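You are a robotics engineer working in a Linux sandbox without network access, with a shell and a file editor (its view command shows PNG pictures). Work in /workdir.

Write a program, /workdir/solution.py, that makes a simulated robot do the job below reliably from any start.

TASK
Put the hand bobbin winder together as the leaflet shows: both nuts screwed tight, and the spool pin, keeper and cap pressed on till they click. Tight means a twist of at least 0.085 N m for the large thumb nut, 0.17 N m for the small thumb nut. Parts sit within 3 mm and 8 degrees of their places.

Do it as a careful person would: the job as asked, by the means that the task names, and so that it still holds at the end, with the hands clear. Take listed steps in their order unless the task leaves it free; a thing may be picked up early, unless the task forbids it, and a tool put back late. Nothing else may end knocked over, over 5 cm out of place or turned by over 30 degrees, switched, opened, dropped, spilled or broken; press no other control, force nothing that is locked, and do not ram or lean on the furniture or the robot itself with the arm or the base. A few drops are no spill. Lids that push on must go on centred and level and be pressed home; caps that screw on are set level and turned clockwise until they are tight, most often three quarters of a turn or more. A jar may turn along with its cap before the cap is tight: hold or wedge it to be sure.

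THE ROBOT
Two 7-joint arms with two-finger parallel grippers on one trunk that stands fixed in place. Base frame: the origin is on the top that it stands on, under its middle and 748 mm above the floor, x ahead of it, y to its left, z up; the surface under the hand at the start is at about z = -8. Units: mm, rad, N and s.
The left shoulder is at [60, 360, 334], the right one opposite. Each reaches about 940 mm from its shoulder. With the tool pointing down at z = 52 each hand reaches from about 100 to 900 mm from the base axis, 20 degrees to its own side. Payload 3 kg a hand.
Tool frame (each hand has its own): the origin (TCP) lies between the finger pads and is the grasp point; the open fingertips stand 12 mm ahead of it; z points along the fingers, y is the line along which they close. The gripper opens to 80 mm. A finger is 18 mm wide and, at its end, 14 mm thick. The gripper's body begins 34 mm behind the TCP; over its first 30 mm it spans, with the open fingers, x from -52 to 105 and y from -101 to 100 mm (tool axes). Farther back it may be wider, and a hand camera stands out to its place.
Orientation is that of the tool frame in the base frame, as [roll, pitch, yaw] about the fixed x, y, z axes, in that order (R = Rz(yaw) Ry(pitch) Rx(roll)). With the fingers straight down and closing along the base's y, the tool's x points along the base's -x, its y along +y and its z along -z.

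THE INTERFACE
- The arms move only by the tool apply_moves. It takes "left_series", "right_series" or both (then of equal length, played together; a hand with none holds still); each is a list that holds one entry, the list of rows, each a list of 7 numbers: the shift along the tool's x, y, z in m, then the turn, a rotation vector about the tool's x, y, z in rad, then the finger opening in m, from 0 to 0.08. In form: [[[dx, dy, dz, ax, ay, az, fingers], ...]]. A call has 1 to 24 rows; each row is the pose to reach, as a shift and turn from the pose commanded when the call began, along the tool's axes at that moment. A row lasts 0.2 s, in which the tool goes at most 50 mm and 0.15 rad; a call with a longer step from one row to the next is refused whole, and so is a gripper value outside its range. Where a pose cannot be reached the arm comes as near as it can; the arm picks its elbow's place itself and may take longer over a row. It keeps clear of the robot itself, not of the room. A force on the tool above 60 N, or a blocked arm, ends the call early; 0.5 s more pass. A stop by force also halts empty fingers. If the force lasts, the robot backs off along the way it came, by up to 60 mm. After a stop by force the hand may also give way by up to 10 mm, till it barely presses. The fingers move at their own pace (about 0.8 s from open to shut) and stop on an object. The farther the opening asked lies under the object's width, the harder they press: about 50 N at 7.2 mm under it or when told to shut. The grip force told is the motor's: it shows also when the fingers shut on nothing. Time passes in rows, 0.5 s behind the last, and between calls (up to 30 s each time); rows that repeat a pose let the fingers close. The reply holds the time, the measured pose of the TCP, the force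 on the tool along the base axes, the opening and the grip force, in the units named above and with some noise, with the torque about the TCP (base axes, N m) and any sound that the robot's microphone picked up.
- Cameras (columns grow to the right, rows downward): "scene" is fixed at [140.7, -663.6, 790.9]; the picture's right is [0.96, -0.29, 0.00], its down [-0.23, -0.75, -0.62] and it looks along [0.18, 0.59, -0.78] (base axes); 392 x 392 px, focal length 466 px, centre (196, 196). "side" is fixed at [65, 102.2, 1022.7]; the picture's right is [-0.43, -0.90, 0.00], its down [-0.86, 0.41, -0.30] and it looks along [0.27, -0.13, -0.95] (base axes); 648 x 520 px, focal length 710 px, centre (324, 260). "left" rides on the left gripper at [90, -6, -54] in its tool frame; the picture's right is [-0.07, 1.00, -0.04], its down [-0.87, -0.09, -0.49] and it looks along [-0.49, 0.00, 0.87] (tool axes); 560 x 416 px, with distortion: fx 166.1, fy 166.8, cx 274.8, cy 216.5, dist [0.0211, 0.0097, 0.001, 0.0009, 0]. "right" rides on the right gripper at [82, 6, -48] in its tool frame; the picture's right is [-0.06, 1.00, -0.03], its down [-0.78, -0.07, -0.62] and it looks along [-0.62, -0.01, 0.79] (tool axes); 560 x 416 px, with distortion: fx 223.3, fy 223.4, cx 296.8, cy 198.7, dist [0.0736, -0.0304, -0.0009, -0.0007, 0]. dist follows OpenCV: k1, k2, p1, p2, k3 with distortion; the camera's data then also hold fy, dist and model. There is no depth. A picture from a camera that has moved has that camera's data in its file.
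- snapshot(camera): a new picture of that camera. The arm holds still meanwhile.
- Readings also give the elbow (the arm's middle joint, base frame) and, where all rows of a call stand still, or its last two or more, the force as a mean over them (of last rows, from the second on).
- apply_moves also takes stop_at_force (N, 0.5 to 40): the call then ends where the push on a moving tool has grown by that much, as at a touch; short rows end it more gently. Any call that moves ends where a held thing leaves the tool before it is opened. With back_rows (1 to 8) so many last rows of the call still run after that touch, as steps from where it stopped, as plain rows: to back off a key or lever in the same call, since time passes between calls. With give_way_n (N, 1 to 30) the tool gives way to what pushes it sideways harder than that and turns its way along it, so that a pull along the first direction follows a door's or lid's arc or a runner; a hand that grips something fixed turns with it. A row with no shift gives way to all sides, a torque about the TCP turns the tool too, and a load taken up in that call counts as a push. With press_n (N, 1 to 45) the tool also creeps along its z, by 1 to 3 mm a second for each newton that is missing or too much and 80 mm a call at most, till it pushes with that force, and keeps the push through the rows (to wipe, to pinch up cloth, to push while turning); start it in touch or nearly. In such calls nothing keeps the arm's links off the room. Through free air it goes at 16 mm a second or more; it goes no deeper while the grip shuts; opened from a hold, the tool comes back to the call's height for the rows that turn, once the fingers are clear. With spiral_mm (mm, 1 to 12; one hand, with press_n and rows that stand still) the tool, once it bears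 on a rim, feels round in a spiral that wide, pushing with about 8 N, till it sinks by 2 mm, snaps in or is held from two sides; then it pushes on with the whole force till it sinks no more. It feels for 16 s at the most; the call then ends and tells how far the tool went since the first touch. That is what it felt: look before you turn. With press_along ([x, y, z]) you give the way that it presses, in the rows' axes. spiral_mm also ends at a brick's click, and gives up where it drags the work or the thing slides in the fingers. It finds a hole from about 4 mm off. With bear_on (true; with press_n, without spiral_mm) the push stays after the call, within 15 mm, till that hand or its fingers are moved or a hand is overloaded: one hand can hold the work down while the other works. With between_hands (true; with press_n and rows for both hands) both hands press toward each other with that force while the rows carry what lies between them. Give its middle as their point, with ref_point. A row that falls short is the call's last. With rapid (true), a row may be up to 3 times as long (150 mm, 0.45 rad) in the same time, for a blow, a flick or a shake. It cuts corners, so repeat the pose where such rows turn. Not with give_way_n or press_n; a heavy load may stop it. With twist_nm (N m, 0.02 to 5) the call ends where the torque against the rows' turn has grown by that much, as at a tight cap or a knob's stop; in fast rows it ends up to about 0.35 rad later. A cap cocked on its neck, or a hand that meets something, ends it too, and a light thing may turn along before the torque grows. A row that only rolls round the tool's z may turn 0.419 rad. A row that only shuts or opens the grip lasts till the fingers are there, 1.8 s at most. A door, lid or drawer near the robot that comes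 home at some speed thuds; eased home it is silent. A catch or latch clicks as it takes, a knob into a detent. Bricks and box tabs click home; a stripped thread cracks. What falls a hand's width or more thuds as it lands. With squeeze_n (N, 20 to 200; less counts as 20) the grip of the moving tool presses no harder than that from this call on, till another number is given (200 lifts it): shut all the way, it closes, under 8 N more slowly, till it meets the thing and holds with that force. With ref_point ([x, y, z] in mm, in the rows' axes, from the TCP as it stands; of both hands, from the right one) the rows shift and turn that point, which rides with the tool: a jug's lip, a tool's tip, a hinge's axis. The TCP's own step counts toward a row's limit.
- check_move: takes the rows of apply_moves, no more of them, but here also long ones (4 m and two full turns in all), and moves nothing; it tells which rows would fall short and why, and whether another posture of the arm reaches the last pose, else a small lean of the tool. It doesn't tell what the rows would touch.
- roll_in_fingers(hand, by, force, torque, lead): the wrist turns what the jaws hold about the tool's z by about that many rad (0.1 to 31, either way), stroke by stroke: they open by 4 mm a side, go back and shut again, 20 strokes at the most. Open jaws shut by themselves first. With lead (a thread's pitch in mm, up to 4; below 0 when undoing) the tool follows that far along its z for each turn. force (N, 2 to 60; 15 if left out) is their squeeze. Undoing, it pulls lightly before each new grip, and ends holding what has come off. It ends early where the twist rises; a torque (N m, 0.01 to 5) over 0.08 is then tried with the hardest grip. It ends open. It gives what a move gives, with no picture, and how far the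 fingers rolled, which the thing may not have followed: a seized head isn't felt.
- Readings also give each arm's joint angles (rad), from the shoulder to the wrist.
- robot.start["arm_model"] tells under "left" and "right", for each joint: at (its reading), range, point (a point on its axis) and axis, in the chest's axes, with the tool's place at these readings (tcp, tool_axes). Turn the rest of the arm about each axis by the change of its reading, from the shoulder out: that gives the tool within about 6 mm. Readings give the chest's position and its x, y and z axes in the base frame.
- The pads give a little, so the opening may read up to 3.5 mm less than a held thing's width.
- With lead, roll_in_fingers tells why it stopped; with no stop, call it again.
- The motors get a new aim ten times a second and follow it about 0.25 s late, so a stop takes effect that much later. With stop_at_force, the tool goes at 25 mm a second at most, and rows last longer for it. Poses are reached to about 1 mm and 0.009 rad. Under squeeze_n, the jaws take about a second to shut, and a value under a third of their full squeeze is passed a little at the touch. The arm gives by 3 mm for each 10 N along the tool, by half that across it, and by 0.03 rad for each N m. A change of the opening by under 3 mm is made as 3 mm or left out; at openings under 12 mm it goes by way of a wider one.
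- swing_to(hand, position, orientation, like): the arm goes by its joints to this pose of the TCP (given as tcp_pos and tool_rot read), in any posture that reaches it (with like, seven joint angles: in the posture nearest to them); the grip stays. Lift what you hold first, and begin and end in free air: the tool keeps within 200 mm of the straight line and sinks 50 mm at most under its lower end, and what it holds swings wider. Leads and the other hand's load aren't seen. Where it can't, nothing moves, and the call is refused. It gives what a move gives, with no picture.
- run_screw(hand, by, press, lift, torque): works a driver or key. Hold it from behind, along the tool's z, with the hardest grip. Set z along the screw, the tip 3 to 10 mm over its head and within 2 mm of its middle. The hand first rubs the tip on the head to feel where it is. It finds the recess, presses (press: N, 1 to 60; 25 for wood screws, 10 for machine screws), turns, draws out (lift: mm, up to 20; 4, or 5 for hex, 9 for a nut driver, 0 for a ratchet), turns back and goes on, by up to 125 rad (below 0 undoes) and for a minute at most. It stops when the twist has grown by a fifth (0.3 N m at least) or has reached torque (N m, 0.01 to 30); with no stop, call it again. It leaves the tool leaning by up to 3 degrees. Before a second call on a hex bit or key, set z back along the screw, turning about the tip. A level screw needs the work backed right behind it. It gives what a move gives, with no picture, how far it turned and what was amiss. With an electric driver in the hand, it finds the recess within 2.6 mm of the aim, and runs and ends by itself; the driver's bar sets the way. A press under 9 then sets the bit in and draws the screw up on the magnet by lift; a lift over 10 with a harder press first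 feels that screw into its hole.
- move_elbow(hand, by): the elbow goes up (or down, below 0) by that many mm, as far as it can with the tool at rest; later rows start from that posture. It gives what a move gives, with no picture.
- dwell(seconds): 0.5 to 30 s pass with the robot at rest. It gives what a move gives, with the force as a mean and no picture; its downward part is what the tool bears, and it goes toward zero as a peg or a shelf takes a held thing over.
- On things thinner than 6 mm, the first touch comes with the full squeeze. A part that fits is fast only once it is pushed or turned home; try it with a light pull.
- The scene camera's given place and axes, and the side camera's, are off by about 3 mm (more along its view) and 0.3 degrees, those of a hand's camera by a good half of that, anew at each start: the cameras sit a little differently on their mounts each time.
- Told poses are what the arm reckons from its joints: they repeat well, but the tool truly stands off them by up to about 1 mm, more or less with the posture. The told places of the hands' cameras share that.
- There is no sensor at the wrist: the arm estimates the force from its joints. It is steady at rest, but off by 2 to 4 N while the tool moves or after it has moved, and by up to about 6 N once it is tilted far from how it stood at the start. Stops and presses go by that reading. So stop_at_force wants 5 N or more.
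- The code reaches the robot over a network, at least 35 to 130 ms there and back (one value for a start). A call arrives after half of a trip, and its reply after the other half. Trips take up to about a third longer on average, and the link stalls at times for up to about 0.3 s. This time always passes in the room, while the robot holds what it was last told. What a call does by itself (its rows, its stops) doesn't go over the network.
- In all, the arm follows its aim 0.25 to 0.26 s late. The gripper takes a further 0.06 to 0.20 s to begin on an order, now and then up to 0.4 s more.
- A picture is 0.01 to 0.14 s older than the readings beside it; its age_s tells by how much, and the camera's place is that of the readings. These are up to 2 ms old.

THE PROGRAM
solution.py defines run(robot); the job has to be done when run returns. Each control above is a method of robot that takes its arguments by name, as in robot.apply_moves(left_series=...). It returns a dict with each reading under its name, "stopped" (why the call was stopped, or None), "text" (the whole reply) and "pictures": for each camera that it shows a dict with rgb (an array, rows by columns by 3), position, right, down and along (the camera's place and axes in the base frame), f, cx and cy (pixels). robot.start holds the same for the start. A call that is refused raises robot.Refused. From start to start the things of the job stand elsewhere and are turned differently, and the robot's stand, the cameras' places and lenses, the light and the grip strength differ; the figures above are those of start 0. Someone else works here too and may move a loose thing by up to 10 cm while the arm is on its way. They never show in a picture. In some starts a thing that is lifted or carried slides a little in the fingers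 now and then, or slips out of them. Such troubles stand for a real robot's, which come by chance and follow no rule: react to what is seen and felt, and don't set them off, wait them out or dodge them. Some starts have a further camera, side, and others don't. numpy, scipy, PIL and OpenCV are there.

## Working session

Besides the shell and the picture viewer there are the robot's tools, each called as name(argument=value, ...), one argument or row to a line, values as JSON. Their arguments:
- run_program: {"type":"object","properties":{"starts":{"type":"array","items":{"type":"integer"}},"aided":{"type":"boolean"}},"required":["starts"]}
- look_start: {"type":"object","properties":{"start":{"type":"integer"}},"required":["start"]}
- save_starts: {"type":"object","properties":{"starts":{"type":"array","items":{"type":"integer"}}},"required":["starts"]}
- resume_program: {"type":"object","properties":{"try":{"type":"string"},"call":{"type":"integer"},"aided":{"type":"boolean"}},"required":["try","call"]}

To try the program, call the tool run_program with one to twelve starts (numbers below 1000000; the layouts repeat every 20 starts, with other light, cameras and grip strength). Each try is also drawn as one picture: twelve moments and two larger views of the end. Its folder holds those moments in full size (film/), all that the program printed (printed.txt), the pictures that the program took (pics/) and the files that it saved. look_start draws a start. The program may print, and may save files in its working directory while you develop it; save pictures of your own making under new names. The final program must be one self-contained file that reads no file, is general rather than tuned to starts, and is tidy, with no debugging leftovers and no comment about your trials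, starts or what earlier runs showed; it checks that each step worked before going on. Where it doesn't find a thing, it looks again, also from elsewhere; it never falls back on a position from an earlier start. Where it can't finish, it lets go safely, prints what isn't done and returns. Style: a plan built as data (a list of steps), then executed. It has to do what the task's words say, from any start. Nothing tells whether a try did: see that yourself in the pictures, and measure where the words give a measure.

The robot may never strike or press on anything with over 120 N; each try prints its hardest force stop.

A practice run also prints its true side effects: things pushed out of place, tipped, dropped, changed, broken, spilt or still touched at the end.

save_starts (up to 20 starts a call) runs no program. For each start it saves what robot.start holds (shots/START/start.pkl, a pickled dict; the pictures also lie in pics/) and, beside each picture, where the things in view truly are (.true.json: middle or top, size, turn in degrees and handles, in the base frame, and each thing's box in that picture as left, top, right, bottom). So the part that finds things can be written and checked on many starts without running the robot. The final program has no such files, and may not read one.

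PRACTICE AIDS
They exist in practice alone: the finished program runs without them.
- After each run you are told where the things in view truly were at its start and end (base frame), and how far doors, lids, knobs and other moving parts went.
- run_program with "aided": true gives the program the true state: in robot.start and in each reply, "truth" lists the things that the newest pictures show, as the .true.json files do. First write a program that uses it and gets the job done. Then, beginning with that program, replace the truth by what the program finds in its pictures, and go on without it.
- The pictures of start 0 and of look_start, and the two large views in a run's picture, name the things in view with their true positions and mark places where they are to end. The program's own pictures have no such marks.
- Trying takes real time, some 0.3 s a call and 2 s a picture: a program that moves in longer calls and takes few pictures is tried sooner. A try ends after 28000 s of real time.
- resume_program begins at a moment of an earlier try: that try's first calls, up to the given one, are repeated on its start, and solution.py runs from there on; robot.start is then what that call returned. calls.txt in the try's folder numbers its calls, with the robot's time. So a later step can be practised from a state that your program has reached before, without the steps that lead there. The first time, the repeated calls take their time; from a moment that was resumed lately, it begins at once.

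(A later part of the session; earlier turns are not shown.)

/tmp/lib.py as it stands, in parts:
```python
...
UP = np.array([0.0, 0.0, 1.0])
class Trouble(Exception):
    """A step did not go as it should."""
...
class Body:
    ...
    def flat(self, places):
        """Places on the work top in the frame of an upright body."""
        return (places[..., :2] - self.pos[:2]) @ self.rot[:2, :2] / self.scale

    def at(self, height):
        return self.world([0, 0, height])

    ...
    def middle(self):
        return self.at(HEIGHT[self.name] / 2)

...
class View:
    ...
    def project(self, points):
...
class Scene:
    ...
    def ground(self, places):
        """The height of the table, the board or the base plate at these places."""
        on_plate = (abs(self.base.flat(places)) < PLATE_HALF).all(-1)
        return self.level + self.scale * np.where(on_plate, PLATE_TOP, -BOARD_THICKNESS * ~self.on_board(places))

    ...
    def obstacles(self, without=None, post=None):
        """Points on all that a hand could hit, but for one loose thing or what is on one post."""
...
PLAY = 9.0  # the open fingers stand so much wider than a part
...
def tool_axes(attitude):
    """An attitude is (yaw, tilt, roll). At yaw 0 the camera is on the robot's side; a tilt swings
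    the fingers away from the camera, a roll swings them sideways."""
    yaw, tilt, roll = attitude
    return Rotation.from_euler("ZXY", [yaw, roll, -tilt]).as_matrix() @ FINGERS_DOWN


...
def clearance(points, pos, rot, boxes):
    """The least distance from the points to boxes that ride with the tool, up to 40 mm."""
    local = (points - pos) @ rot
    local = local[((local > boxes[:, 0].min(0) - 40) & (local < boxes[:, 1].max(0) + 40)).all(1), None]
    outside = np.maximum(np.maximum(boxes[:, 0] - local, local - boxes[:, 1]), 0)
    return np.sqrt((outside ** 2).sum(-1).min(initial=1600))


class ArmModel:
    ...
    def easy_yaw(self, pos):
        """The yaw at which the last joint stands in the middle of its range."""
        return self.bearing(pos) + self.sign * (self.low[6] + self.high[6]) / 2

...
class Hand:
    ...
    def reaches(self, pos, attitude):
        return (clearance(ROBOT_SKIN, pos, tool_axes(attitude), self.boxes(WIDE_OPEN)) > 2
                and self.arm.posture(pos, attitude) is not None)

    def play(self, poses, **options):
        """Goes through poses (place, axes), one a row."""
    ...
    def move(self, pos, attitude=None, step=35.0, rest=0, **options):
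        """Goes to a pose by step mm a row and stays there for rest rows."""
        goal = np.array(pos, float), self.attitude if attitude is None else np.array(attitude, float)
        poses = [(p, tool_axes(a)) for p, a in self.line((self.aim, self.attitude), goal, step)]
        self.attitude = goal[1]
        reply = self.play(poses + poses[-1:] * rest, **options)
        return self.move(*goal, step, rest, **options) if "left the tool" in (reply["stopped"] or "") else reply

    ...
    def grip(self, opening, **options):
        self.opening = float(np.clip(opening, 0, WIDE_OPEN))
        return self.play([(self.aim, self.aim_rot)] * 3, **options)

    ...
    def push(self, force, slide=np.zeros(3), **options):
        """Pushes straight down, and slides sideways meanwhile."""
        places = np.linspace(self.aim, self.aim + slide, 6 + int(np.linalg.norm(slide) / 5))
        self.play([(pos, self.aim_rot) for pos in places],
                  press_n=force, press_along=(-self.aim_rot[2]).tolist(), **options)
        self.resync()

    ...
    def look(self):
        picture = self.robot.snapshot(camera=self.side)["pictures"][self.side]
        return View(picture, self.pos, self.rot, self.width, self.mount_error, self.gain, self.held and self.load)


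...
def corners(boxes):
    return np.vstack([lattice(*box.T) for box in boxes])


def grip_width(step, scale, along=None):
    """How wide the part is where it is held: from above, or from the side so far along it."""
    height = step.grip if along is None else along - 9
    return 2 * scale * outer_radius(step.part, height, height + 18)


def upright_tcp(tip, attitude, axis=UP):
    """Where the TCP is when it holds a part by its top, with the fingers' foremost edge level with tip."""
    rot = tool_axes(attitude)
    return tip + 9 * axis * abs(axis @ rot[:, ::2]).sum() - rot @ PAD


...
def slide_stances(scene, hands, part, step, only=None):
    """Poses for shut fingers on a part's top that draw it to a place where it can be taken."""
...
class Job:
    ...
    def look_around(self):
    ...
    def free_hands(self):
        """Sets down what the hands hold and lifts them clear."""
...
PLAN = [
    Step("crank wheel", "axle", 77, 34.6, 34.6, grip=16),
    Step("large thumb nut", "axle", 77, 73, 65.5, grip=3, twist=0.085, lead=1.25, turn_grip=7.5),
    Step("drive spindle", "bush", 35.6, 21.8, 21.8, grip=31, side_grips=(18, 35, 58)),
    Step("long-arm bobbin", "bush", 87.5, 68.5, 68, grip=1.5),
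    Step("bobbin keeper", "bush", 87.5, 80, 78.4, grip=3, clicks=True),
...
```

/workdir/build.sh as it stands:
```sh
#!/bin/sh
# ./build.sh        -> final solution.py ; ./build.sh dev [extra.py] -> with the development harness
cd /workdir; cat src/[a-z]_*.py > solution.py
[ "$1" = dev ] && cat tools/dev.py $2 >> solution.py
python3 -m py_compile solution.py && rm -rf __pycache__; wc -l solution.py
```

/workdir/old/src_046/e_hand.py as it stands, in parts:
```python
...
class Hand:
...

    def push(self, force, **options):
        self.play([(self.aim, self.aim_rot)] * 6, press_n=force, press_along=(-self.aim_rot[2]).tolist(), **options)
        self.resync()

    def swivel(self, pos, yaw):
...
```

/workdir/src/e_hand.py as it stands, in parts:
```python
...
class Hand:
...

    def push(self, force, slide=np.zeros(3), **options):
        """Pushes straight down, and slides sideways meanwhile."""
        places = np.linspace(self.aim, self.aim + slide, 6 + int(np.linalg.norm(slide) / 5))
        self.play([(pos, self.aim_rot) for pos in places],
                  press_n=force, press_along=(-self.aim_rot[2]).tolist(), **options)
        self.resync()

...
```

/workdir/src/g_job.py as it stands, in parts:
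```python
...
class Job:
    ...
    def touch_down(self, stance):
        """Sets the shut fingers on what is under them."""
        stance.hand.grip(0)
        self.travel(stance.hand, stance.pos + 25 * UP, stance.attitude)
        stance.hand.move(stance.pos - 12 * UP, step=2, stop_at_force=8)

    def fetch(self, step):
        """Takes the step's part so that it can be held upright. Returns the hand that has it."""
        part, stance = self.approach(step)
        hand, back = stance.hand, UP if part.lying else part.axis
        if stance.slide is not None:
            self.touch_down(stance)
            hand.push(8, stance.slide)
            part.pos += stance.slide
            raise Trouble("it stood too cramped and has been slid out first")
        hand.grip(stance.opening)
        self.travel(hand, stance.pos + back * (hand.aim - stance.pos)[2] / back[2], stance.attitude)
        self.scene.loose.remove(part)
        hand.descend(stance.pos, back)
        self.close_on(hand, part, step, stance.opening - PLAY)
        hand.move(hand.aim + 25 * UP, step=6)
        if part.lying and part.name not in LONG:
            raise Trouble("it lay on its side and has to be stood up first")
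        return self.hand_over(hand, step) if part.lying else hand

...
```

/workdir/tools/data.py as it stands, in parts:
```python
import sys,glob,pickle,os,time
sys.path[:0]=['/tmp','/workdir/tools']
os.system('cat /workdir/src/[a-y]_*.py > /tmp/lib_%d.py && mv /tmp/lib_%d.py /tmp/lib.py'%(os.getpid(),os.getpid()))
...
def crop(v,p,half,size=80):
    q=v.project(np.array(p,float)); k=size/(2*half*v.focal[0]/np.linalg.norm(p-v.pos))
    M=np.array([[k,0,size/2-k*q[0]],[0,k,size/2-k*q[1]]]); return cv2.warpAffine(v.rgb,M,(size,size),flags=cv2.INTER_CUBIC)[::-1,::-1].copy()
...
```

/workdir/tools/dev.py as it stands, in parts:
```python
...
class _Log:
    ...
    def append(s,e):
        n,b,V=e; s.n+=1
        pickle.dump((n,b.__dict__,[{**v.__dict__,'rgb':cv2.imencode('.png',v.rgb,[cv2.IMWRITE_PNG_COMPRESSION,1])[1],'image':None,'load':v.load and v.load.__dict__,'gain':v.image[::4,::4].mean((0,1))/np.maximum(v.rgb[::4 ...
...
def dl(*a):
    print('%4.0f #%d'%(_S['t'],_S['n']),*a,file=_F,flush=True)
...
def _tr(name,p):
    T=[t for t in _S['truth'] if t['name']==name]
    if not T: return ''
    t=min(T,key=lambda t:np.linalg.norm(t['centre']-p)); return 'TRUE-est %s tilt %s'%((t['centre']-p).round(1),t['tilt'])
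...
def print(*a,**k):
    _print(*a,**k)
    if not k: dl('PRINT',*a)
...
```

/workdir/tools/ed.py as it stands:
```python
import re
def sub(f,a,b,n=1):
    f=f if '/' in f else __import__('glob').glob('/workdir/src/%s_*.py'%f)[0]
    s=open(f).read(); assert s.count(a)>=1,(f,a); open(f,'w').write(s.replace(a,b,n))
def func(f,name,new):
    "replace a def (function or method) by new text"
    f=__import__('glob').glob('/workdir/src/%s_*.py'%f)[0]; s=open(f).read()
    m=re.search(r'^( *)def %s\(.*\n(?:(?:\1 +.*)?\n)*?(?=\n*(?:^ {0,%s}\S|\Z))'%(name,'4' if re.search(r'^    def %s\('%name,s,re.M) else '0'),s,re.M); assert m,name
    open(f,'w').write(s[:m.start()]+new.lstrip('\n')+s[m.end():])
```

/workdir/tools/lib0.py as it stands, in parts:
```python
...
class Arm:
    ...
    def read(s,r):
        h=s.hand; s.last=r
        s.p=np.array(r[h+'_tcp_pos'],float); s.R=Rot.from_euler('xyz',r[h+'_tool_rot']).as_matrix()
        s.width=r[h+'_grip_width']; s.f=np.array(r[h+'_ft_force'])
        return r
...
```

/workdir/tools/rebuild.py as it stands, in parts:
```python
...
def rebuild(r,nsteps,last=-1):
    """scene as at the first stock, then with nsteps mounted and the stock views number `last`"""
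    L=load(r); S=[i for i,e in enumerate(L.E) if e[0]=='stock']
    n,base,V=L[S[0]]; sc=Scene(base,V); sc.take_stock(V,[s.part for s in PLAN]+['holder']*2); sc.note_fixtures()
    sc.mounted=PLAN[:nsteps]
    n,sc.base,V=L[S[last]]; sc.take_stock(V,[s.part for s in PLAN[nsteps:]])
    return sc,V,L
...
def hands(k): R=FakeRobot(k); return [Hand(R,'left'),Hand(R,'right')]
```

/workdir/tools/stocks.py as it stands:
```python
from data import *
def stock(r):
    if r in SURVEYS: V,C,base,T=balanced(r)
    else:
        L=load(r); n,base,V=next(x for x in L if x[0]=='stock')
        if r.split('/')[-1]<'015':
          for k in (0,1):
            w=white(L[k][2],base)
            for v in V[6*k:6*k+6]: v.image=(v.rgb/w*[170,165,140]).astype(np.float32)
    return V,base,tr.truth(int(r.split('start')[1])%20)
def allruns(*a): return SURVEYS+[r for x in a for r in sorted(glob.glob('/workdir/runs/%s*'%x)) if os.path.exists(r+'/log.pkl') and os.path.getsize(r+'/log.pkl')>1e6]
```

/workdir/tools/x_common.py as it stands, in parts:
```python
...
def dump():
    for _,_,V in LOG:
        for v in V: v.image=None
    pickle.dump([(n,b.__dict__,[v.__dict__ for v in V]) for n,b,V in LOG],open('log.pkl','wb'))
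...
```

```bash
cd /workdir && for r in 181 175; do sed -n '/STEP bobbin keeper/,/STEP tension/p' runs/051_start$r/dev.txt | cut -c1-260 | head -12; done;  sed -n '/STEP small thumb/,/SLID/p' runs/051_start183/dev.txt | cut -c1-260; sed -n '/STEP long-arm/,/SLID/p' runs/051_start183/dev.txt | cut -c1-260; sed -n '72,76p' runs/051_start181/calls.txt | cut -c1-300
```

```text
 343 #161 STEP bobbin keeper
 351 #162     swing_to right  [359.7, -619.8, 289.8] F [0.5, 0.7, 0.4] M 0.11 w 34.2 
 357 #168   follow 8 bobbin keeper [ 496.29 -317.81    1.21] [-0.19  0.34  0.06] ax [0. 0. 1.] q 0.93 TRUE-est [-0.1  0.5  1.7] tilt 0
 357 #168   stance right [ 496.11 -317.47   19.93] [0.88 0.   0.  ] cost 3.0
 367 #171     apply_moves right  [496.4, -318.1, 21.8] F [-0.5, 0.7, 0.9] M 0.11 w 0.0 stopped by force
 370 #172     apply_moves right {'press_n': 8} [515.6, -317.5, 21.4] F [-3.2, 2.1, 3.5] M 0.15 w 0.4 stopped in row 10 (right hand): the force on the tool passed its limit at 83 N (the readings are from after the stop); the commanded pose is now the measured o
 373 #175 SLID bobbin keeper right [0.88 0.   0.  ] [35.  0.  0.] TRUE-est [-22.1   0.5   1.7] tilt 0
 382 #179     swing_to right  [359.8, -620.1, 289.7] F [-0.3, -0.4, 1.2] M 0.18 w 80.0 
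 382 #179 STEP tension spring
 301 #147 STEP bobbin keeper
 310 #148     swing_to right  [359.8, -620.3, 290.1] F [0.2, 3.8, 0.5] M 0.03 w 80.1 
 319 #151     swing_to right  [343.5, 307.9, 136.8] F [2.4, 1.7, -1.0] M -0.19 w 80.1 
 323 #157   follow 7 bobbin keeper [343.51 307.89   8.05] [-0.13 -0.08 -0.38] ax [0. 0. 1.] q 0.96 TRUE-est [-0.4  0.2  0.3] tilt 0
 323 #157   stance right [343.38 307.81  26.37] [1.95 0.   0.  ] cost 4.3
 336 #160     apply_moves right  [343.2, 308.7, 27.4] F [0.1, 2.1, -0.1] M -0.17 w 0.0 stopped by force
 339 #161     apply_moves right {'press_n': 8} [378.3, 308.4, 17.0] F [1.2, 2.7, -1.0] M 0.08 w 0.0 
 339 #161     off aim right [  0.1  -0.3 -10.4] [378.3 308.4  17. ] [ 1.96  0.   -0.  ] [ 1.09  1.04  0.05  1.28 -0.06  0.83 -0.8 ]
 343 #164 SLID bobbin keeper right [1.95 0.   0.  ] [35.  0.  0.] TRUE-est [-31.4   1.2   0.3] tilt 0
 354 #169     swing_to right  [359.8, -619.9, 289.9] F [1.6, 3.4, 0.1] M -0.07 w 80.1 
 358 #171     swing_to right  [360.2, -619.9, 290.1] F [0.5, 3.5, -0.3] M -0.08 w 80.1 
 358 #171 STEP tension spring
  96 #64 STEP small thumb nut
 126 #65     swing_to right  [359.5, -620.1, 290.3] F [1.8, 0.7, -2.1] M 0.02 w 80.0 
 135 #68     swing_to left  [286.4, -171.0, 144.2] F [-2.4, 1.0, -1.3] M 0.03 w 80.0 
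 138 #74   follow 3 small thumb nut [ 286.   -171.14   16.18] [-0.43 -0.55  0.23] ax [0. 0. 1.] q 0.86 TRUE-est [ 0.4 -0.3 -0.4] tilt 0
 138 #74   stance left [ 285.56 -171.69   35.17] [-2.35  0.    0.  ] cost 3.1
 151 #77     apply_moves left  [285.5, -172.2, 35.3] F [-2.2, 0.6, 0.3] M 0.15 w 0.0 stopped by force
 154 #78     apply_moves left {'press_n': 8} [252.9, -172.8, 35.4] F [3.0, 2.1, 9.0] M -0.05 w 0.0 
 156 #79     off aim left [-2.3  1.  -4.6] [ 250.6 -171.8  100.8] [-2.35 -0.    0.01] [ 1.16  0.42  0.06  2.17 -0.05  0.56 -1.09]
 158 #80     off aim left [-2.3  1.  -4.6] [ 250.6 -171.8  100.8] [-2.35 -0.    0.01] [ 1.16  0.42  0.06  2.17 -0.05  0.56 -1.09]
 158 #81 SLID small thumb nut left [-2.35  0.    0.  ] [-35.   0.   0.] TRUE-est [15.4 -0.3 -0.4] tilt 0
 245 #128 STEP long-arm bobbin
 257 #129     swing_to right  [359.4, -620.2, 290.1] F [0.3, 1.7, 0.9] M 0.03 w 79.8 
 266 #132     swing_to right  [292.5, 360.0, 144.3] F [1.4, 0.2, -2.6] M -0.07 w 79.8 
 270 #138   follow 6 long-arm bobbin [292.81 359.98  15.06] [-0.29  0.87  0.24] ax [0. 0. 1.] q 0.88 TRUE-est [ 0.5  0.1 -0.3] tilt 0
 270 #138   stance right [292.52 360.85  32.24] [2.04 0.   0.  ] cost 4.8
 286 #141     apply_moves right  [293.1, 361.7, 32.1] F [1.6, -1.0, -1.5] M 0.05 w 0.0 stopped by force
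 289 #142     apply_moves right {'press_n': 8} [280.7, 332.4, 32.0] F [3.4, 6.2, 9.5] M 0.09 w 0.0 
 291 #143     off aim right [-1.  -2.9 -6.7] [279.7 329.5  95.3] [ 2.05  0.01 -0.01] [ 1.21  0.83  0.07  1.44 -0.07  0.87 -0.75]
 293 #144     off aim right [-1.1 -3.  -7. ] [279.6 329.4  95. ] [ 2.05  0.01 -0.01] [ 1.21  0.83  0.07  1.44 -0.07  0.87 -0.75]
 293 #145 SLID long-arm bobbin right [2.04 0.   0.  ] [-13. -32.   0.] TRUE-est [ 7.9 17.5 -0.3] tilt 0
72 151.4 s apply_moves
73 155.7 s apply_moves
74 157.3 s apply_moves
75 159.2 s apply_moves
76 161.2 s apply_moves
```

```bash
cd /workdir && python3 - <<'E'
import sys; sys.path.insert(0,'/workdir/tools')
from ed import *
sub('g','''        stance.hand.move(stance.pos - 12 * UP, step=2, stop_at_force=8)

    def fetch''','''        if not stance.hand.move(stance.pos - 10 * UP, step=2, stop_at_force=8)["stopped"]:
            raise Trouble("the fingers met nothing to bear on")

    def fetch''')
sub('g','''            hand.push(8, stance.slide)
''','''            hand.move(hand.aim - 3 * UP, step=1)
            hand.move(hand.aim + stance.slide, step=4, stop_at_force=16)
''')
sub('e','''    def push(self, force, slide=np.zeros(3), **options):
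        """Pushes straight down, and slides sideways meanwhile."""
        places = np.linspace(self.aim, self.aim + slide, 6 + int(np.linalg.norm(slide) / 5))
        self.play([(pos, self.aim_rot) for pos in places],
                  press_n=force, press_along=(-self.aim_rot[2]).tolist(), **options)
''','''    def push(self, force, **options):
        """Pushes straight down."""
        self.play([(self.aim, self.aim_rot)] * 6, press_n=force, press_along=(-self.aim_rot[2]).tolist(), **options)
''')
E
cat > tools/x_slide.py <<'E'

def _run(robot):
    job=Job(robot,PLAN); job.look_around(); sc=job.scene
    global next_stance
    ns=next_stance
    for i in (8,1,3,4,11):
        st=PLAN[i]; dl('STEP',st.part); job.sweeps=[0]
        next_stance=lambda *a,**k:min(slide_stances(*a,**k),key=lambda s:s.cost,default=None)
        try: job.fetch(st)
        except job.mishaps as e:
            h=min(job.hands,key=lambda h:h.pos[2]); part=next(b for b in sc.loose if b.name==st.part)
            h.move(h.aim+70*UP,step=10); h.grip(80); h.look()
            dl('SLID',st.part,h.side,h.attitude,e,_tr(st.part,part.middle))
        job.free_hands()
E
./build.sh dev tools/x_slide.py; grep -n "push(" src/*.py
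```

```text
1876 solution.py
src/e_hand.py:243:    def push(self, force, **options):
src/g_job.py:354:                hand.push(8, spiral_mm=4)
src/g_job.py:429:        hand.push(20, bear_on=True)
```

run_program(
  starts=[175,181,183],
  aided=true,
)

```text
start 175: the program ran to its end; ended at 372 s after 177 calls; force stops 1, the hardest at 60 N; side effects: none; picture: runs/052_start175/film.png
truly, at the start (base frame, mm): crank wheel middle [392.0, -269.0, 19.0], turned -161.0 degrees; drive spindle middle [445.0, -103.0, 32.0], turned 2.0 degrees; long-arm bobbin middle [249.0, -319.0, 6.0], turned -135.0 degrees; tension disc middle [349.0, 196.0, 15.0], turned -105.0 degrees; tension disc middle [355.0, 262.0, 15.0], turned 94.0 degrees; tension spring middle [297.0, -388.0, 9.0], turned 91.0 degrees; large spool middle [458.0, 26.0, 30.0], turned 22.0 degrees; large thumb nut middle [236.0, -387.0, 8.0], turned -128.0 degrees; bobbin keeper middle [343.0, 308.0, 8.0], turned -173.0 degrees; small thumb nut middle [526.0, 177.0, -1.0], turned 175.0 degrees; spool pin middle [425.0, 241.0, 13.0], turned 34.0 degrees; spool cap middle [427.0, -409.0, 9.0], turned -16.0 degrees; bobbin winder leaflet middle [599.0, -73.0, 125.0], turned -95.0 degrees; project board middle [326.0, -47.0, 6.0], turned -95.0 degrees; winder base middle [293.0, -44.0, 38.0], turned -95.0 degrees
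truly, at the end (base frame, mm): crank wheel middle [392.0, -269.0, 19.0], turned -161.0 degrees; drive spindle middle [445.0, -103.0, 32.0], turned 2.0 degrees; long-arm bobbin middle [240.0, -294.0, 6.0], turned -135.0 degrees; tension disc middle [349.0, 196.0, 15.0], turned -105.0 degrees; tension disc middle [355.0, 262.0, 15.0], turned 94.0 degrees; tension spring middle [297.0, -388.0, 9.0], turned 91.0 degrees; large spool middle [458.0, 26.0, 30.0], turned 22.0 degrees; large thumb nut middle [249.0, -383.0, 8.0], turned -125.0 degrees; bobbin keeper middle [344.0, 308.0, 8.0], turned -173.0 degrees; small thumb nut middle [526.0, 177.0, -1.0], turned 175.0 degrees; spool pin middle [427.0, 238.0, 14.0], turned -16.0 degrees; spool cap middle [428.0, -405.0, 9.0], turned -16.0 degrees
confirmed 0 real 374 cpu 93 mem 257

start 181: the program ran to its end; ended at 374 s after 174 calls; force stops 1, the hardest at 60 N; side effects: none; picture: runs/052_start181/film.png
truly, at the start (base frame, mm): crank wheel middle [388.0, -160.0, 22.0], turned -123.0 degrees; drive spindle middle [441.0, -33.0, 36.0], turned 71.0 degrees; long-arm bobbin middle [291.0, -308.0, 10.0], turned -60.0 degrees; tension disc middle [308.0, 297.0, 19.0], turned 102.0 degrees; tension disc middle [305.0, 362.0, 19.0], turned -69.0 degrees; tension spring middle [429.0, 345.0, 13.0], turned 110.0 degrees; large spool middle [427.0, 208.0, 34.0], turned 139.0 degrees; large thumb nut middle [306.0, -142.0, 12.0], turned -10.0 degrees; bobbin keeper middle [496.0, -317.0, 3.0], turned 2.0 degrees; small thumb nut middle [416.0, 403.0, 12.0], turned -81.0 degrees; spool pin middle [331.0, 469.0, 13.0], turned 82.0 degrees; spool cap middle [346.0, -308.0, 13.0], turned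 -11.0 degrees; bobbin winder leaflet middle [580.0, 117.0, 128.0], turned -88.0 degrees; project board middle [318.0, 56.0, 9.0], turned -88.0 degrees; winder base middle [286.0, 55.0, 41.0], turned -88.0 degrees
truly, at the end (base frame, mm): crank wheel middle [388.0, -160.0, 22.0], turned -123.0 degrees; drive spindle middle [441.0, -33.0, 36.0], turned 71.0 degrees; long-arm bobbin middle [279.0, -280.0, 10.0], turned -60.0 degrees; tension disc middle [308.0, 297.0, 19.0], turned 102.0 degrees; tension disc middle [305.0, 362.0, 19.0], turned -69.0 degrees; tension spring middle [430.0, 345.0, 13.0], turned 110.0 degrees; large spool middle [427.0, 208.0, 34.0], turned 139.0 degrees; large thumb nut middle [281.0, -133.0, 12.0], turned -10.0 degrees; bobbin keeper middle [502.0, -317.0, 3.0], turned 2.0 degrees; small thumb nut middle [448.0, 404.0, 12.0], turned -81.0 degrees; spool pin middle [330.0, 470.0, 13.0], turned 112.0 degrees; spool cap middle [365.0, -310.0, 13.0], turned -11.0 degrees; laundry tub middle [556.0, -840.0, 33.0], turned -84.0 degrees
confirmed 0 real 390 cpu 105 mem 259

start 183: the program ran to its end; ended at 372 s after 176 calls; force stops 0; side effects: none; picture: runs/052_start183/film.png
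truly, at the start (base frame, mm): crank wheel middle [396.0, -235.0, 28.0], turned -110.0 degrees; drive spindle middle [400.0, 64.0, 42.0], turned -28.0 degrees; long-arm bobbin middle [293.0, 361.0, 15.0], turned 29.0 degrees; tension disc middle [333.0, 253.0, 24.0], turned -84.0 degrees; tension disc middle [333.0, 321.0, 24.0], turned -83.0 degrees; tension spring middle [278.0, 192.0, 17.0], turned 71.0 degrees; large spool middle [470.0, 1.0, 40.0], turned -23.0 degrees; large thumb nut middle [502.0, -258.0, 7.0], turned 18.0 degrees; bobbin keeper middle [497.0, -303.0, 7.0], turned 105.0 degrees; small thumb nut middle [286.0, -172.0, 16.0], turned 51.0 degrees; spool pin middle [472.0, 371.0, 16.0], turned -174.0 degrees; spool cap middle [342.0, -365.0, 18.0], turned -14.0 degrees; bobbin winder leaflet middle [605.0, -1.0, 133.0], turned -91.0 degrees; project board middle [330.0, 2.0, 14.0], turned -91.0 degrees; winder base middle [296.0, 3.0, 47.0], turned -91.0 degrees
truly, at the end (base frame, mm): crank wheel middle [396.0, -235.0, 28.0], turned -110.0 degrees; drive spindle middle [400.0, 64.0, 42.0], turned -28.0 degrees; long-arm bobbin middle [344.0, 364.0, 15.0], turned 35.0 degrees; tension disc middle [333.0, 253.0, 24.0], turned -84.0 degrees; tension disc middle [333.0, 321.0, 24.0], turned -83.0 degrees; tension spring middle [278.0, 192.0, 17.0], turned 71.0 degrees; large spool middle [470.0, 1.0, 40.0], turned -23.0 degrees; large thumb nut middle [505.0, -260.0, 7.0], turned 18.0 degrees; bobbin keeper middle [499.0, -307.0, 7.0], turned 105.0 degrees; small thumb nut middle [263.0, -173.0, 16.0], turned 51.0 degrees; spool pin middle [470.0, 383.0, 16.0], turned 107.0 degrees; spool cap middle [330.0, -336.0, 18.0], turned -14.0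 degrees; laundry tub middle [521.0, -905.0, 38.0], turned -87.0 degrees
confirmed 0 real 358 cpu 90 mem 257
```

```bash
cd /workdir && grep -h "SLID\|limit" runs/052*/dev.txt | cut -c1-200; echo; sed -n '/STEP small thumb/,/STEP large/p' runs/052_start175/dev.txt | cut -c1-240 | head -24; grep -B6 -A2 "limit" runs/052_start181/dev.txt | cut -c1-240
```

```text
 138 #76     apply_moves left  [525.8, 179.0, 19.5] F [1.2, 0.1, -0.1] M 0.02 w 5.9 stopped in row 2 (left hand): the force on the tool passed its limit at 60 N (the readings are from after the stop);
 142 #79 SLID small thumb nut left [-1.16  0.29 -0.  ] it stood too cramped and has been slid out first TRUE-est [-13.7 -32.4   0.2] tilt 0
 195 #99 SLID large thumb nut left [-3.12 -0.01 -0.  ] it stood too cramped and has been slid out first TRUE-est [-18.5  -9.1   0.3] tilt 0
 258 #122 SLID long-arm bobbin left [-2.28 -0.   -0.  ] it stood too cramped and has been slid out first TRUE-est [ 3.4 -6.8 -0.7] tilt 0
 312 #147 SLID bobbin keeper right [1.96 0.   0.01] it stood too cramped and has been slid out first TRUE-est [-34.    0.2   0. ] tilt 0
 364 #169 SLID spool cap right [ 0.65 -0.   -0.  ] it stood too cramped and has been slid out first TRUE-est [-12.6 -28.8  -0.7] tilt 0
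 169 #78 SLID small thumb nut left [-0.66 -0.   -0.  ] it stood too cramped and has been slid out first TRUE-est [-2.2  0.5  1.6] tilt 0
 217 #99 SLID large thumb nut left [-1.91 -0.    0.  ] it stood too cramped and has been slid out first TRUE-est [ 6.6 -4.5  1.9] tilt 0
 269 #123 SLID long-arm bobbin left [-2.02 -0.01 -0.  ] it stood too cramped and has been slid out first TRUE-est [ 1.1 -4.1  0.9] tilt 0
 309 #142     apply_moves right  [505.1, -316.9, 21.8] F [-0.4, 0.3, -0.1] M -0.03 w 0.0 stopped in row 5 (right hand): the force on the tool passed its limit at 60 N (the readings are from after the 
 313 #145 SLID bobbin keeper right [ 0.88 -0.    0.  ] it stood too cramped and has been slid out first TRUE-est [-28.8   0.8   1.7] tilt 0
 360 #167 SLID spool cap left [-1.95 -0.   -0.01] it stood too cramped and has been slid out first TRUE-est [-16.2  -1.5   1.9] tilt 0
 154 #82 SLID small thumb nut left [-2.35 -0.   -0.  ] it stood too cramped and has been slid out first TRUE-est [12.5 -1.3 -0.9] tilt 0
 195 #103 SLID large thumb nut right [ 1.01 -0.    0.  ] it stood too cramped and has been slid out first TRUE-est [-22.2  21.9   0.4] tilt 0
 249 #125 SLID long-arm bobbin right [2.04 0.   0.  ] the fingers met nothing to bear on TRUE-est [51.4  3.2 -0.6] tilt 0
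 299 #147 SLID bobbin keeper right [ 0.92 -0.01 -0.  ] it stood too cramped and has been slid out first TRUE-est [-22.6  20.7   0.7] tilt 0
 357 #169 SLID spool cap left [-1.98 -0.01 -0.  ] it stood too cramped and has been slid out first TRUE-est [ 2.1 -3.2  0.3] tilt 0

  94 #64 STEP small thumb nut
 119 #65     swing_to right  [360.1, -620.5, 290.3] F [1.1, 1.4, -1.5] M 0.07 w 80.1 
 126 #71   follow 3 small thumb nut [526.27 177.17  -0.93] [ 0.09 -0.06 -0.28] ax [0. 0. 1.] q 0.85 TRUE-est [-0.4 -0.1  0.2] tilt 0
 126 #71   stance left [526.   177.92  19.45] [-1.16  0.3   0.  ] cost 4.2
 136 #74     apply_moves left  [525.5, 178.3, 19.7] F [1.5, -1.1, 0.1] M 0.03 w 0.0 stopped by force
 138 #76     apply_moves left  [525.8, 179.0, 19.5] F [1.2, 0.1, -0.1] M 0.02 w 5.9 stopped in row 2 (left hand): the force on the tool passed its limit at 60 N (the readings are from after the stop); the commanded pose is now the measured 
 142 #79 SLID small thumb nut left [-1.16  0.29 -0.  ] it stood too cramped and has been slid out first TRUE-est [-13.7 -32.4   0.2] tilt 0
 151 #83     swing_to left  [360.3, 619.4, 290.2] F [0.0, -0.3, -0.5] M 0.03 w 80.1 
 151 #83 STEP large thumb nut
 284 #130     swing_to left  [360.1, 619.8, 290.1] F [0.8, 0.3, -0.4] M -0.05 w 79.8 
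 284 #130 STEP bobbin keeper
 291 #131     swing_to right  [359.8, -620.4, 289.7] F [0.8, 0.0, 0.8] M 0.05 w 80.0 
 296 #137   follow 6 bobbin keeper [ 496.22 -317.45    0.86] [-0.46 -0.35  0.49] ax [0. 0. 1.] q 0.97 TRUE-est [0.2 0.8 1.7] tilt 0
 296 #137   stance right [ 495.77 -317.8    20.03] [0.88 0.   0.  ] cost 3.0
 306 #140     apply_moves right  [495.5, -317.1, 21.9] F [-0.8, -0.4, 2.1] M 0.14 w 0.0 stopped by force
 309 #142     apply_moves right  [505.1, -316.9, 21.8] F [-0.4, 0.3, -0.1] M -0.03 w 0.0 stopped in row 5 (right hand): the force on the tool passed its limit at 60 N (the readings are from after the stop); the commanded pose is now the mea
 313 #145 SLID bobbin keeper right [ 0.88 -0.    0.  ] it stood too cramped and has been slid out first TRUE-est [-28.8   0.8   1.7] tilt 0
 321 #149     swing_to right  [360.0, -620.2, 289.6] F [-0.1, 1.4, 0.0] M 0.11 w 80.0 
```

```bash
cd /workdir && for r in 175 181 183; do grep -h "STEP\|stopped\|stance" runs/052_start$r/dev.txt | sed 's/  */ /g' | cut -c1-130; done
```

```text
 94 #64 STEP small thumb nut
 126 #71 stance left [526. 177.92 19.45] [-1.16 0.3 0. ] cost 4.2
 136 #74 apply_moves left [525.5, 178.3, 19.7] F [1.5, -1.1, 0.1] M 0.03 w 0.0 stopped by force
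 138 #76 apply_moves left [525.8, 179.0, 19.5] F [1.2, 0.1, -0.1] M 0.02 w 5.9 stopped in row 2 (left hand): the force on the tool
 151 #83 STEP large thumb nut
 173 #91 stance left [ 235.17 -387.31 26.26] [-3.13 0. 0. ] cost 5.2
 188 #94 apply_moves left [235.7, -388.3, 26.7] F [-0.1, 0.2, 0.5] M -0.01 w 0.0 stopped by force
 209 #104 STEP long-arm bobbin
 232 #114 stance left [ 248.95 -319.58 23.48] [-2.29 0. 0. ] cost 4.3
 250 #117 apply_moves left [248.9, -320.2, 23.6] F [0.1, 0.3, 1.7] M 0.14 w 0.0 stopped by force
 273 #129 STEP bobbin keeper
 294 #139 stance right [343.02 307.8 26.67] [1.96 0. 0. ] cost 4.3
 306 #142 apply_moves right [342.9, 307.7, 27.5] F [-0.1, 1.0, 1.3] M -0.07 w 0.0 stopped by force
 308 #144 apply_moves right [349.8, 307.5, 27.6] F [1.7, 3.2, 0.5] M -0.04 w 0.0 stopped by force
 327 #154 STEP spool cap
 345 #161 stance right [ 427.25 -408.52 29.59] [0.65 0. 0. ] cost 3.0
 357 #164 apply_moves right [427.6, -408.3, 29.4] F [0.1, 2.3, -0.1] M 0.09 w 0.0 stopped by force
 360 #166 apply_moves right [428.6, -403.9, 29.2] F [-2.1, 2.6, 5.8] M -0.05 w 0.0 stopped by force
 97 #63 STEP small thumb nut
 136 #70 stance left [415.22 403.52 28.9 ] [-0.66 0. 0. ] cost 4.7
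 161 #73 apply_moves left [415.7, 404.1, 30.2] F [0.6, -0.9, 2.1] M -0.01 w 0.0 stopped by force
 176 #82 STEP large thumb nut
 197 #91 stance left [ 306.73 -141.92 28.6 ] [-1.9 0. 0. ] cost 3.0
 209 #94 apply_moves left [307.3, -141.3, 30.2] F [-0.3, -1.4, 1.0] M 0.22 w 0.0 stopped by force
 230 #105 STEP long-arm bobbin
 251 #115 stance left [ 291.25 -308.19 25.89] [-2.02 0. 0. ] cost 4.3
 262 #118 apply_moves left [292.3, -308.9, 27.1] F [2.5, -1.2, 1.2] M 0.25 w 0.0 stopped by force
 284 #130 STEP bobbin keeper
 296 #137 stance right [ 495.77 -317.8 20.03] [0.88 0. 0. ] cost 3.0
 306 #140 apply_moves right [495.5, -317.1, 21.9] F [-0.8, -0.4, 2.1] M 0.14 w 0.0 stopped by force
 309 #142 apply_moves right [505.1, -316.9, 21.8] F [-0.4, 0.3, -0.1] M -0.03 w 0.0 stopped in row 5 (right hand): the force on th
 321 #149 STEP spool cap
 342 #159 stance left [ 346.23 -308.49 31.08] [-1.95 0. 0. ] cost 4.2
 352 #162 apply_moves left [346.2, -308.2, 32.8] F [0.3, -0.6, 2.7] M 0.16 w 0.0 stopped by force
 94 #64 STEP small thumb nut
 134 #74 stance left [ 285.48 -171.71 35.63] [-2.35 0. 0. ] cost 3.1
 146 #77 apply_moves left [286.3, -171.8, 35.4] F [-1.5, -1.0, -0.8] M 0.08 w 0.0 stopped by force
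 167 #88 STEP large thumb nut
 179 #95 stance right [ 502.4 -257.15 25.33] [1.01 0. 0. ] cost 3.7
 188 #98 apply_moves right [501.2, -257.0, 25.5] F [-0.6, 0.3, -1.4] M 0.08 w 0.0 stopped by force
 191 #100 apply_moves right [503.7, -258.4, 25.6] F [-0.4, -0.7, 3.9] M 0.14 w 0.0 stopped by force
 205 #109 STEP long-arm bobbin
 230 #119 stance right [292.57 360.79 32.55] [2.04 0. 0. ] cost 4.8
 265 #132 STEP bobbin keeper
 277 #139 stance right [ 496.88 -302.91 25.19] [0.92 0. 0. ] cost 3.0
 293 #142 apply_moves right [497.8, -303.1, 26.4] F [-1.5, 0.2, 1.4] M 0.03 w 0.0 stopped by force
 295 #144 apply_moves right [501.4, -307.0, 26.4] F [0.5, -0.5, -1.5] M -0.07 w 0.0 stopped by force
 307 #151 STEP spool cap
 334 #161 stance left [ 341.28 -365.12 37.89] [-1.99 0. 0. ] cost 5.0
 349 #164 apply_moves left [341.5, -366.0, 38.3] F [-2.3, 1.6, 1.6] M 0.03 w 0.0 stopped by force
```

```bash
cd /workdir && cat tools/mc.py; cat tools/rebuild.py; grep -n "def hand_boxes" -A16 src/b_vision.py; ./dv 050_start175 "STEP small thumb" | grep "stance\|PRINT\|squeeze" | head -20
```

```text
# Monte Carlo: random places for one part; how often is there no grip / no slide?
from rebuild import *
from multiprocessing import Pool
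from scipy.spatial.distance import cdist
MODE=sys.argv[1]
def one(seed):
    rng=np.random.default_rng(seed); k=seed%20; sc=pickle.load(open('/workdir/v/scenes/%d.pkl'%k,'rb')); H=hands(k)
    i=9 if 'pin' in MODE else rng.choice([1,3,4,7,8,11]); st=PLAN[i]
    for s in PLAN[:i+1]: sc.loose.remove(next(b for b in sc.loose if b.name==s.part))
    sc.mounted=PLAN[:i]; O=sc.obstacles(); O=O[O[:,2]<sc.level+60]
    while 1:
        x,y=(rng.uniform(150,300),rng.uniform(110,200)) if 'corner' in MODE else (rng.uniform(150,430),rng.uniform(-100,185))
        p=(sc.board.pos+sc.base.rot@(x*(-1 if i==9 else rng.choice([-1,1])),y,0))[:2]
        b=sc.laid(st.part,p,rng.uniform(0,6.28)) if i==9 else Body(st.part,[*p,sc.ground(p)],np.eye(3),sc.scale)
        S=skin(b); f=sc.leaflet.flat(p)
        if cdist(S[:,:2],O[:,:2]).min()>10 and (i==9 or np.ptp(sc.ground(S))<1) and not(abs(f[0])<210 and f[1]>0): break
    sc.loose.append(b); s=pick_stance(sc,H,b,st)
    if s and s.cost<20: return None
    t=time.time(); d=next_stance(sc,H,b,st)
    return seed,st.part,p.round(),f.round(),s and round(s.cost),d and (d.hand.side,round(d.cost),d.attitude,d.slide),round(time.time()-t)
with Pool(2) as p:
    for x in p.imap(one,range(int(sys.argv[2]))):
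        if x: print(*x,flush=True)
from stocks import *
def rebuild(r,nsteps,last=-1):
    """scene as at the first stock, then with nsteps mounted and the stock views number `last`"""
    L=load(r); S=[i for i,e in enumerate(L.E) if e[0]=='stock']
    n,base,V=L[S[0]]; sc=Scene(base,V); sc.take_stock(V,[s.part for s in PLAN]+['holder']*2); sc.note_fixtures()
    sc.mounted=PLAN[:nsteps]
    n,sc.base,V=L[S[last]]; sc.take_stock(V,[s.part for s in PLAN[nsteps:]])
    return sc,V,L
class FakeRobot:
    def __init__(s,k): s.start=tr.start(k%20)
def hands(k): R=FakeRobot(k); return [Hand(R,'left'),Hand(R,'right')]
3:def hand_boxes(opening):
4-    """Boxes (low corner, high corner) round the palm and the fingers, in the tool frame."""
5-    boxes = [([-33, -102, -110], [33, 102, -34])]
6-    for half, inner, outer, back, front in ((9, 0, 15, -6, 12), (10.5, 3, 22, -20, -6), (11.5, 8, 29, -34, -20)):
7-        for side in (1, -1):
8-            low, high = sorted((side * (opening / 2 + inner), side * (opening / 2 + outer)))
9-            boxes.append(([-half, low, back], [half, high, front]))
10-    return np.array(boxes, float)
11-
12-
13-class View:
14-    """A hand camera's picture, with the camera's and the hand's pose."""
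15-
16-    def __init__(self, picture, tcp, tool, opening, mount_error, gain=1.0, load=None):
17-        self.rgb = picture["rgb"]
18-        self.image = (self.rgb * gain).astype(np.float32)
19-        self.focal = np.array([picture["f"], picture.get("fy", picture["f"])])
 866 #463 stance left [527.24 182.56 19.31] [1.44 -0.45 0. ] cost 7.8
 884 #471 left {'squeeze_n': 200.0} [527.3,183.0,19.9] F [1.8,0.0,4.4] M -0.08 w 0.0 
 887 #473 PRINT small thumb nut: the fingers did not close on it
 961 #524 stance left [524.07 176.82 17.23] [-0.76 0.15 0. ] cost 9.4
 973 #530 left {'squeeze_n': 200.0} [524.0,176.5,17.6] F [0.1,-0.7,0.5] M 0.16 w 0.0 
 976 #532 PRINT small thumb nut: the fingers did not close on it
1191 #685 PRINT small thumb nut: no hand can get at it
1197 #688 PRINT small thumb nut: no hand can get at it
1199 #690 PRINT small thumb nut: no hand can get at it
1201 #692 PRINT small thumb nut: no hand can get at it
1202 #694 PRINT small thumb nut: no hand can get at it
1204 #696 PRINT Stopped: the small thumb nut could not be put on. Not done: small thumb nut,spool pin,large spool,spool cap
1206 #698 PRINT confirmed 8 real 1172 cpu 68 mem 259
```

```bash
cd /workdir && ./py <<'E'
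from rebuild import *
sc,V,L=rebuild('052_start175',8); H=hands(15)
b=next(b for b in sc.loose if b.name=='small thumb nut'); st=PLAN[8]
print(b.pos,sc.level,sc.scale,'leaf',sc.leaflet.flat(b.pos),'board',sc.board.flat(b.pos),sc.board_half, sc.leaflet.rot[:2,0])
n,bb,W=L[3]; print(n,len(W))
import PIL.Image as I
ims=[]
for v in W:
    c=v.project(b.middle[None])[0].astype(int); im=I.fromarray(v.rgb).crop((c[0]-90,c[1]-70,c[0]+90,c[1]+70)).resize((540,420),I.BICUBIC); ims.append(np.array(im))
I.fromarray(np.hstack(ims)).save('v/a.png')
E
```

```text
[526.27 177.17  -7.47] 2.0363983245907384 0.9340824400211307 leaf [-243.18   -0.07] board [ 243.15 -179.03] [404.31 151.33] [-0.1 -1. ]
follow small thumb nut 3
```

View /workdir/v/a.png

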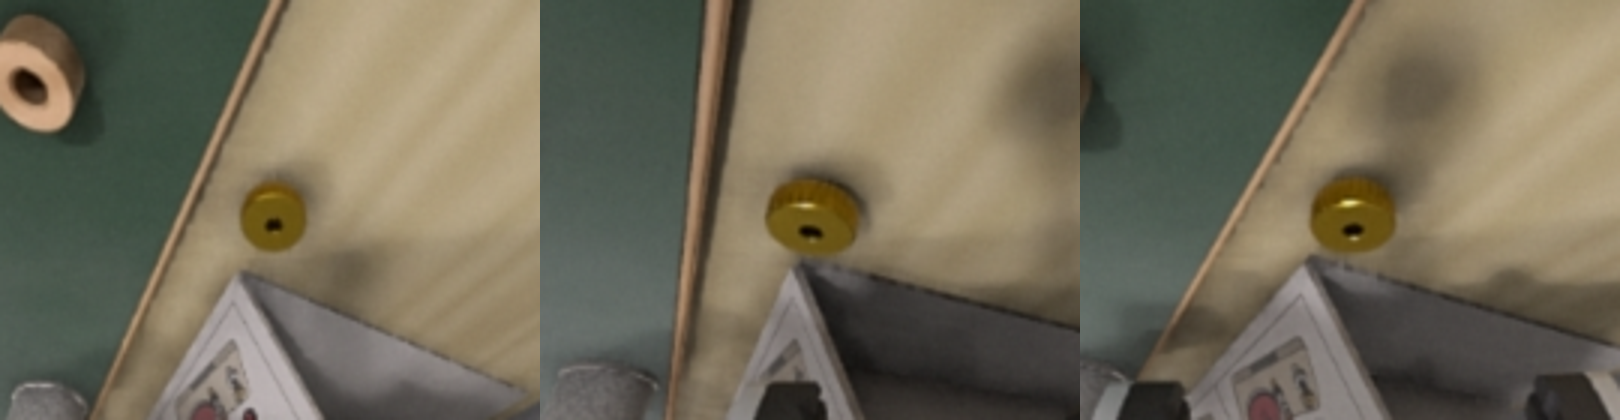

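```bash
cd /workdir && ./py <<'E'
from rebuild import *
sc,V,L=rebuild('052_start175',8); H=hands(15)
pickle.dump(sc,open('v/sc175.pkl','wb'))
b=next(b for b in sc.loose if b.name=='small thumb nut'); st=PLAN[8]
O=sc.obstacles(without=b); op=grip_width(st,sc.scale)+PLAY
for h in H:
    boxes=h.boxes(op); tips, others = corners(boxes[1:3] + [[-2, -2, 0], [2, 2, 0]]), corners(np.delete(boxes, (1, 2), 0))
    R=[]
    for yaw in np.arange(-3.2,3.2,0.1):
      for tilt in (-0.6,-0.45,-0.3,-0.15,0,0.15,0.3):
        for roll in (0,0.15,-0.15,0.3,-0.3):
            a=(yaw,tilt,roll); pos=upright_tcp(b.at(st.grip),a); rot=tool_axes(a)
            pts=np.vstack([pos + tips @ rot.T - 1.3 * UP, pos + others @ rot.T - 4 * UP]); rise=max((sc.ground(pts)-pts[:,2]).max(),0)
            pos=pos-rise*rot[:,2]/abs(rot[2,2])
            if rise<5:
                g=clearance(O,pos,rot,boxes)
                if g>1: R.append((round(yaw,1),tilt,roll,round(rise,1),round(g,1),h.reaches(pos,a)))
    print(h.side,h.arm.easy_yaw(b.pos)); [print(r) for r in R if r[2]==0 or r[-1] and r[4]>4]
E
```

```text
left -1.1590630235514623
(np.float64(-1.3), 0.3, -0.15, np.float64(3.3), np.float64(5.9), True)
(np.float64(-1.2), 0.3, -0.15, np.float64(3.3), np.float64(7.7), True)
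(np.float64(-1.1), 0.3, -0.15, np.float64(4.6), np.float64(9.8), True)
(np.float64(-1.0), 0.3, -0.15, np.float64(4.6), np.float64(7.7), True)
(np.float64(-0.9), 0.3, -0.15, np.float64(4.6), np.float64(4.5), True)
right 1.640928215255296
(np.float64(-0.9), 0.3, -0.15, np.float64(4.6), np.float64(4.5), True)
(np.float64(3.0), -0.45, 0.15, np.float64(3.6), np.float64(4.2), True)
```

```bash
cd /workdir && cat > solution.py <<'E'
import numpy as np
from scipy.spatial.transform import Rotation as R
def run(robot):
    r=robot.start; s=min(('left','right'),key=lambda s:r[s+'_tcp_pos'][2])
    rot=R.from_euler('xyz',r[s+'_tool_rot']).as_matrix(); p0=np.array(r[s+'_tcp_pos'])
    d=np.array([0.38,0.92,0]) if s=='left' else np.array([1.,0,0])
    def mv(v,n=1,**k):
        rows=[[*(np.array(v)*(i+1)/n@rot/1000),0,0,0,0] for i in range(n)]
        r=robot.apply_moves(**{s+'_series':[np.array(rows).tolist()]},**k)
        T=robot.snapshot(camera=s).get('truth') or []
        t=min(T,key=lambda t:np.linalg.norm(np.array(t['centre'])-p0)) if T else {}
        print((np.array(r[s+'_tcp_pos'])-p0).round(1),r[s+'_ft_force'],r[s+'_grip_width'],(r['stopped'] or '')[:90],t.get('centre'),t.get('tilt'))
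    mv([0,0,-3],3)
    for i in range(9): mv(2*d)
    mv([0,0,30],3)
E
```

```text
(no output)
```

resume_program(
  try="052_start175",
  call=74,
  aided=true,
)

```text
start 175: the program ran to its end; ended at 146 s after 22 calls; force stops 0; side effects: none; picture: runs/053_start175/film.png
truly, at the start (base frame, mm): crank wheel middle [392.0, -269.0, 19.0], turned -161.0 degrees; drive spindle middle [445.0, -103.0, 32.0], turned 2.0 degrees; long-arm bobbin middle [249.0, -319.0, 6.0], turned -135.0 degrees; tension disc middle [349.0, 196.0, 15.0], turned -105.0 degrees; tension disc middle [355.0, 262.0, 15.0], turned 94.0 degrees; tension spring middle [297.0, -388.0, 9.0], turned 91.0 degrees; large spool middle [458.0, 26.0, 30.0], turned 22.0 degrees; large thumb nut middle [236.0, -387.0, 8.0], turned -128.0 degrees; bobbin keeper middle [343.0, 308.0, 8.0], turned -173.0 degrees; small thumb nut middle [526.0, 177.0, -1.0], turned 175.0 degrees; spool pin middle [425.0, 241.0, 13.0], turned 34.0 degrees; spool cap middle [427.0, -409.0, 9.0], turned -16.0 degrees; bobbin winder leaflet middle [599.0, -73.0, 125.0], turned -95.0 degrees; project board middle [326.0, -47.0, 6.0], turned -95.0 degrees; winder base middle [293.0, -44.0, 38.0], turned -95.0 degrees
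truly, at the end (base frame, mm): crank wheel middle [392.0, -269.0, 19.0], turned -161.0 degrees; drive spindle middle [445.0, -103.0, 32.0], turned 2.0 degrees; long-arm bobbin middle [249.0, -319.0, 6.0], turned -135.0 degrees; tension disc middle [349.0, 196.0, 15.0], turned -105.0 degrees; tension disc middle [355.0, 262.0, 15.0], turned 94.0 degrees; tension spring middle [297.0, -388.0, 9.0], turned 91.0 degrees; large spool middle [458.0, 26.0, 30.0], turned 22.0 degrees; large thumb nut middle [236.0, -387.0, 8.0], turned -128.0 degrees; bobbin keeper middle [343.0, 308.0, 8.0], turned -173.0 degrees; small thumb nut middle [535.0, 187.0, -1.0], turned 175.0 degrees; spool pin middle [425.0, 241.0, 13.0], turned 34.0 degrees; spool cap middle [427.0, -409.0, 9.0], turned -16.0 degrees; bobbin winder leaflet middle [599.0, -73.0, 125.0], turned -95.0 degrees; project board middle [326.0, -47.0, 6.0], turned -95.0 degrees; winder base middle [293.0, -44.0, 38.0], turned -95.0 degrees
[ 0.4  0.  -0.4] [0.9, -1.1, 4.7] 0.0  [527.0, 177.0, -1.0] 0
[ 0.6  1.1 -0.3] [-2.6, -2.5, 9.8] 0.0  [527.0, 177.0, -1.0] 3
[ 0.6  2.4 -0.5] [-3.4, -1.8, 9.7] 0.0  [527.0, 178.0, 0.0] 10
[ 2.   4.7 -0.8] [-2.5, -1.8, 8.8] 0.0  [529.0, 180.0, 0.0] 17
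[ 3.   5.7 -0.9] [-2.0, -3.4, 8.6] 0.0  [530.0, 181.0, 0.0] 17
[ 5.   9.  -0.7] [-0.2, -1.8, 7.6] 0.0  [532.0, 184.0, 0.0] 17
[ 5.   9.  -0.7] [-1.8, -4.0, 8.4] 0.0  [532.0, 184.0, 0.0] 17
[ 5.5 10.3 -0.7] [-1.0, -4.9, 7.9] 0.0  [532.0, 185.0, 0.0] 17
[ 7.2 14.3 -0.7] [-0.8, -1.6, 7.5] 0.0  [534.0, 189.0, 0.0] 17
[ 7.3 14.4 -0.7] [-2.4, -3.9, 8.1] 0.0  [534.0, 190.0, 0.0] 17
[ 7.  16.3 26.8] [1.6, -0.6, -0.4] 0.0  [535.0, 187.0, -1.0] 0
```

```bash
cd /workdir && python3 - <<'E'
s=open('solution.py').read()
s=s[:s.index("    mv([0,0,-3],3)")]+'''    mv([0,0,-2.5],3)
    for n in (24,12,6,3):
        for w in (1,-1,1): print(n,w,end=' '); mv(12*w*d,n)
    mv([0,0,30],3)
'''
open('solution.py','w').write(s)
E
```

```text
(no output)
```

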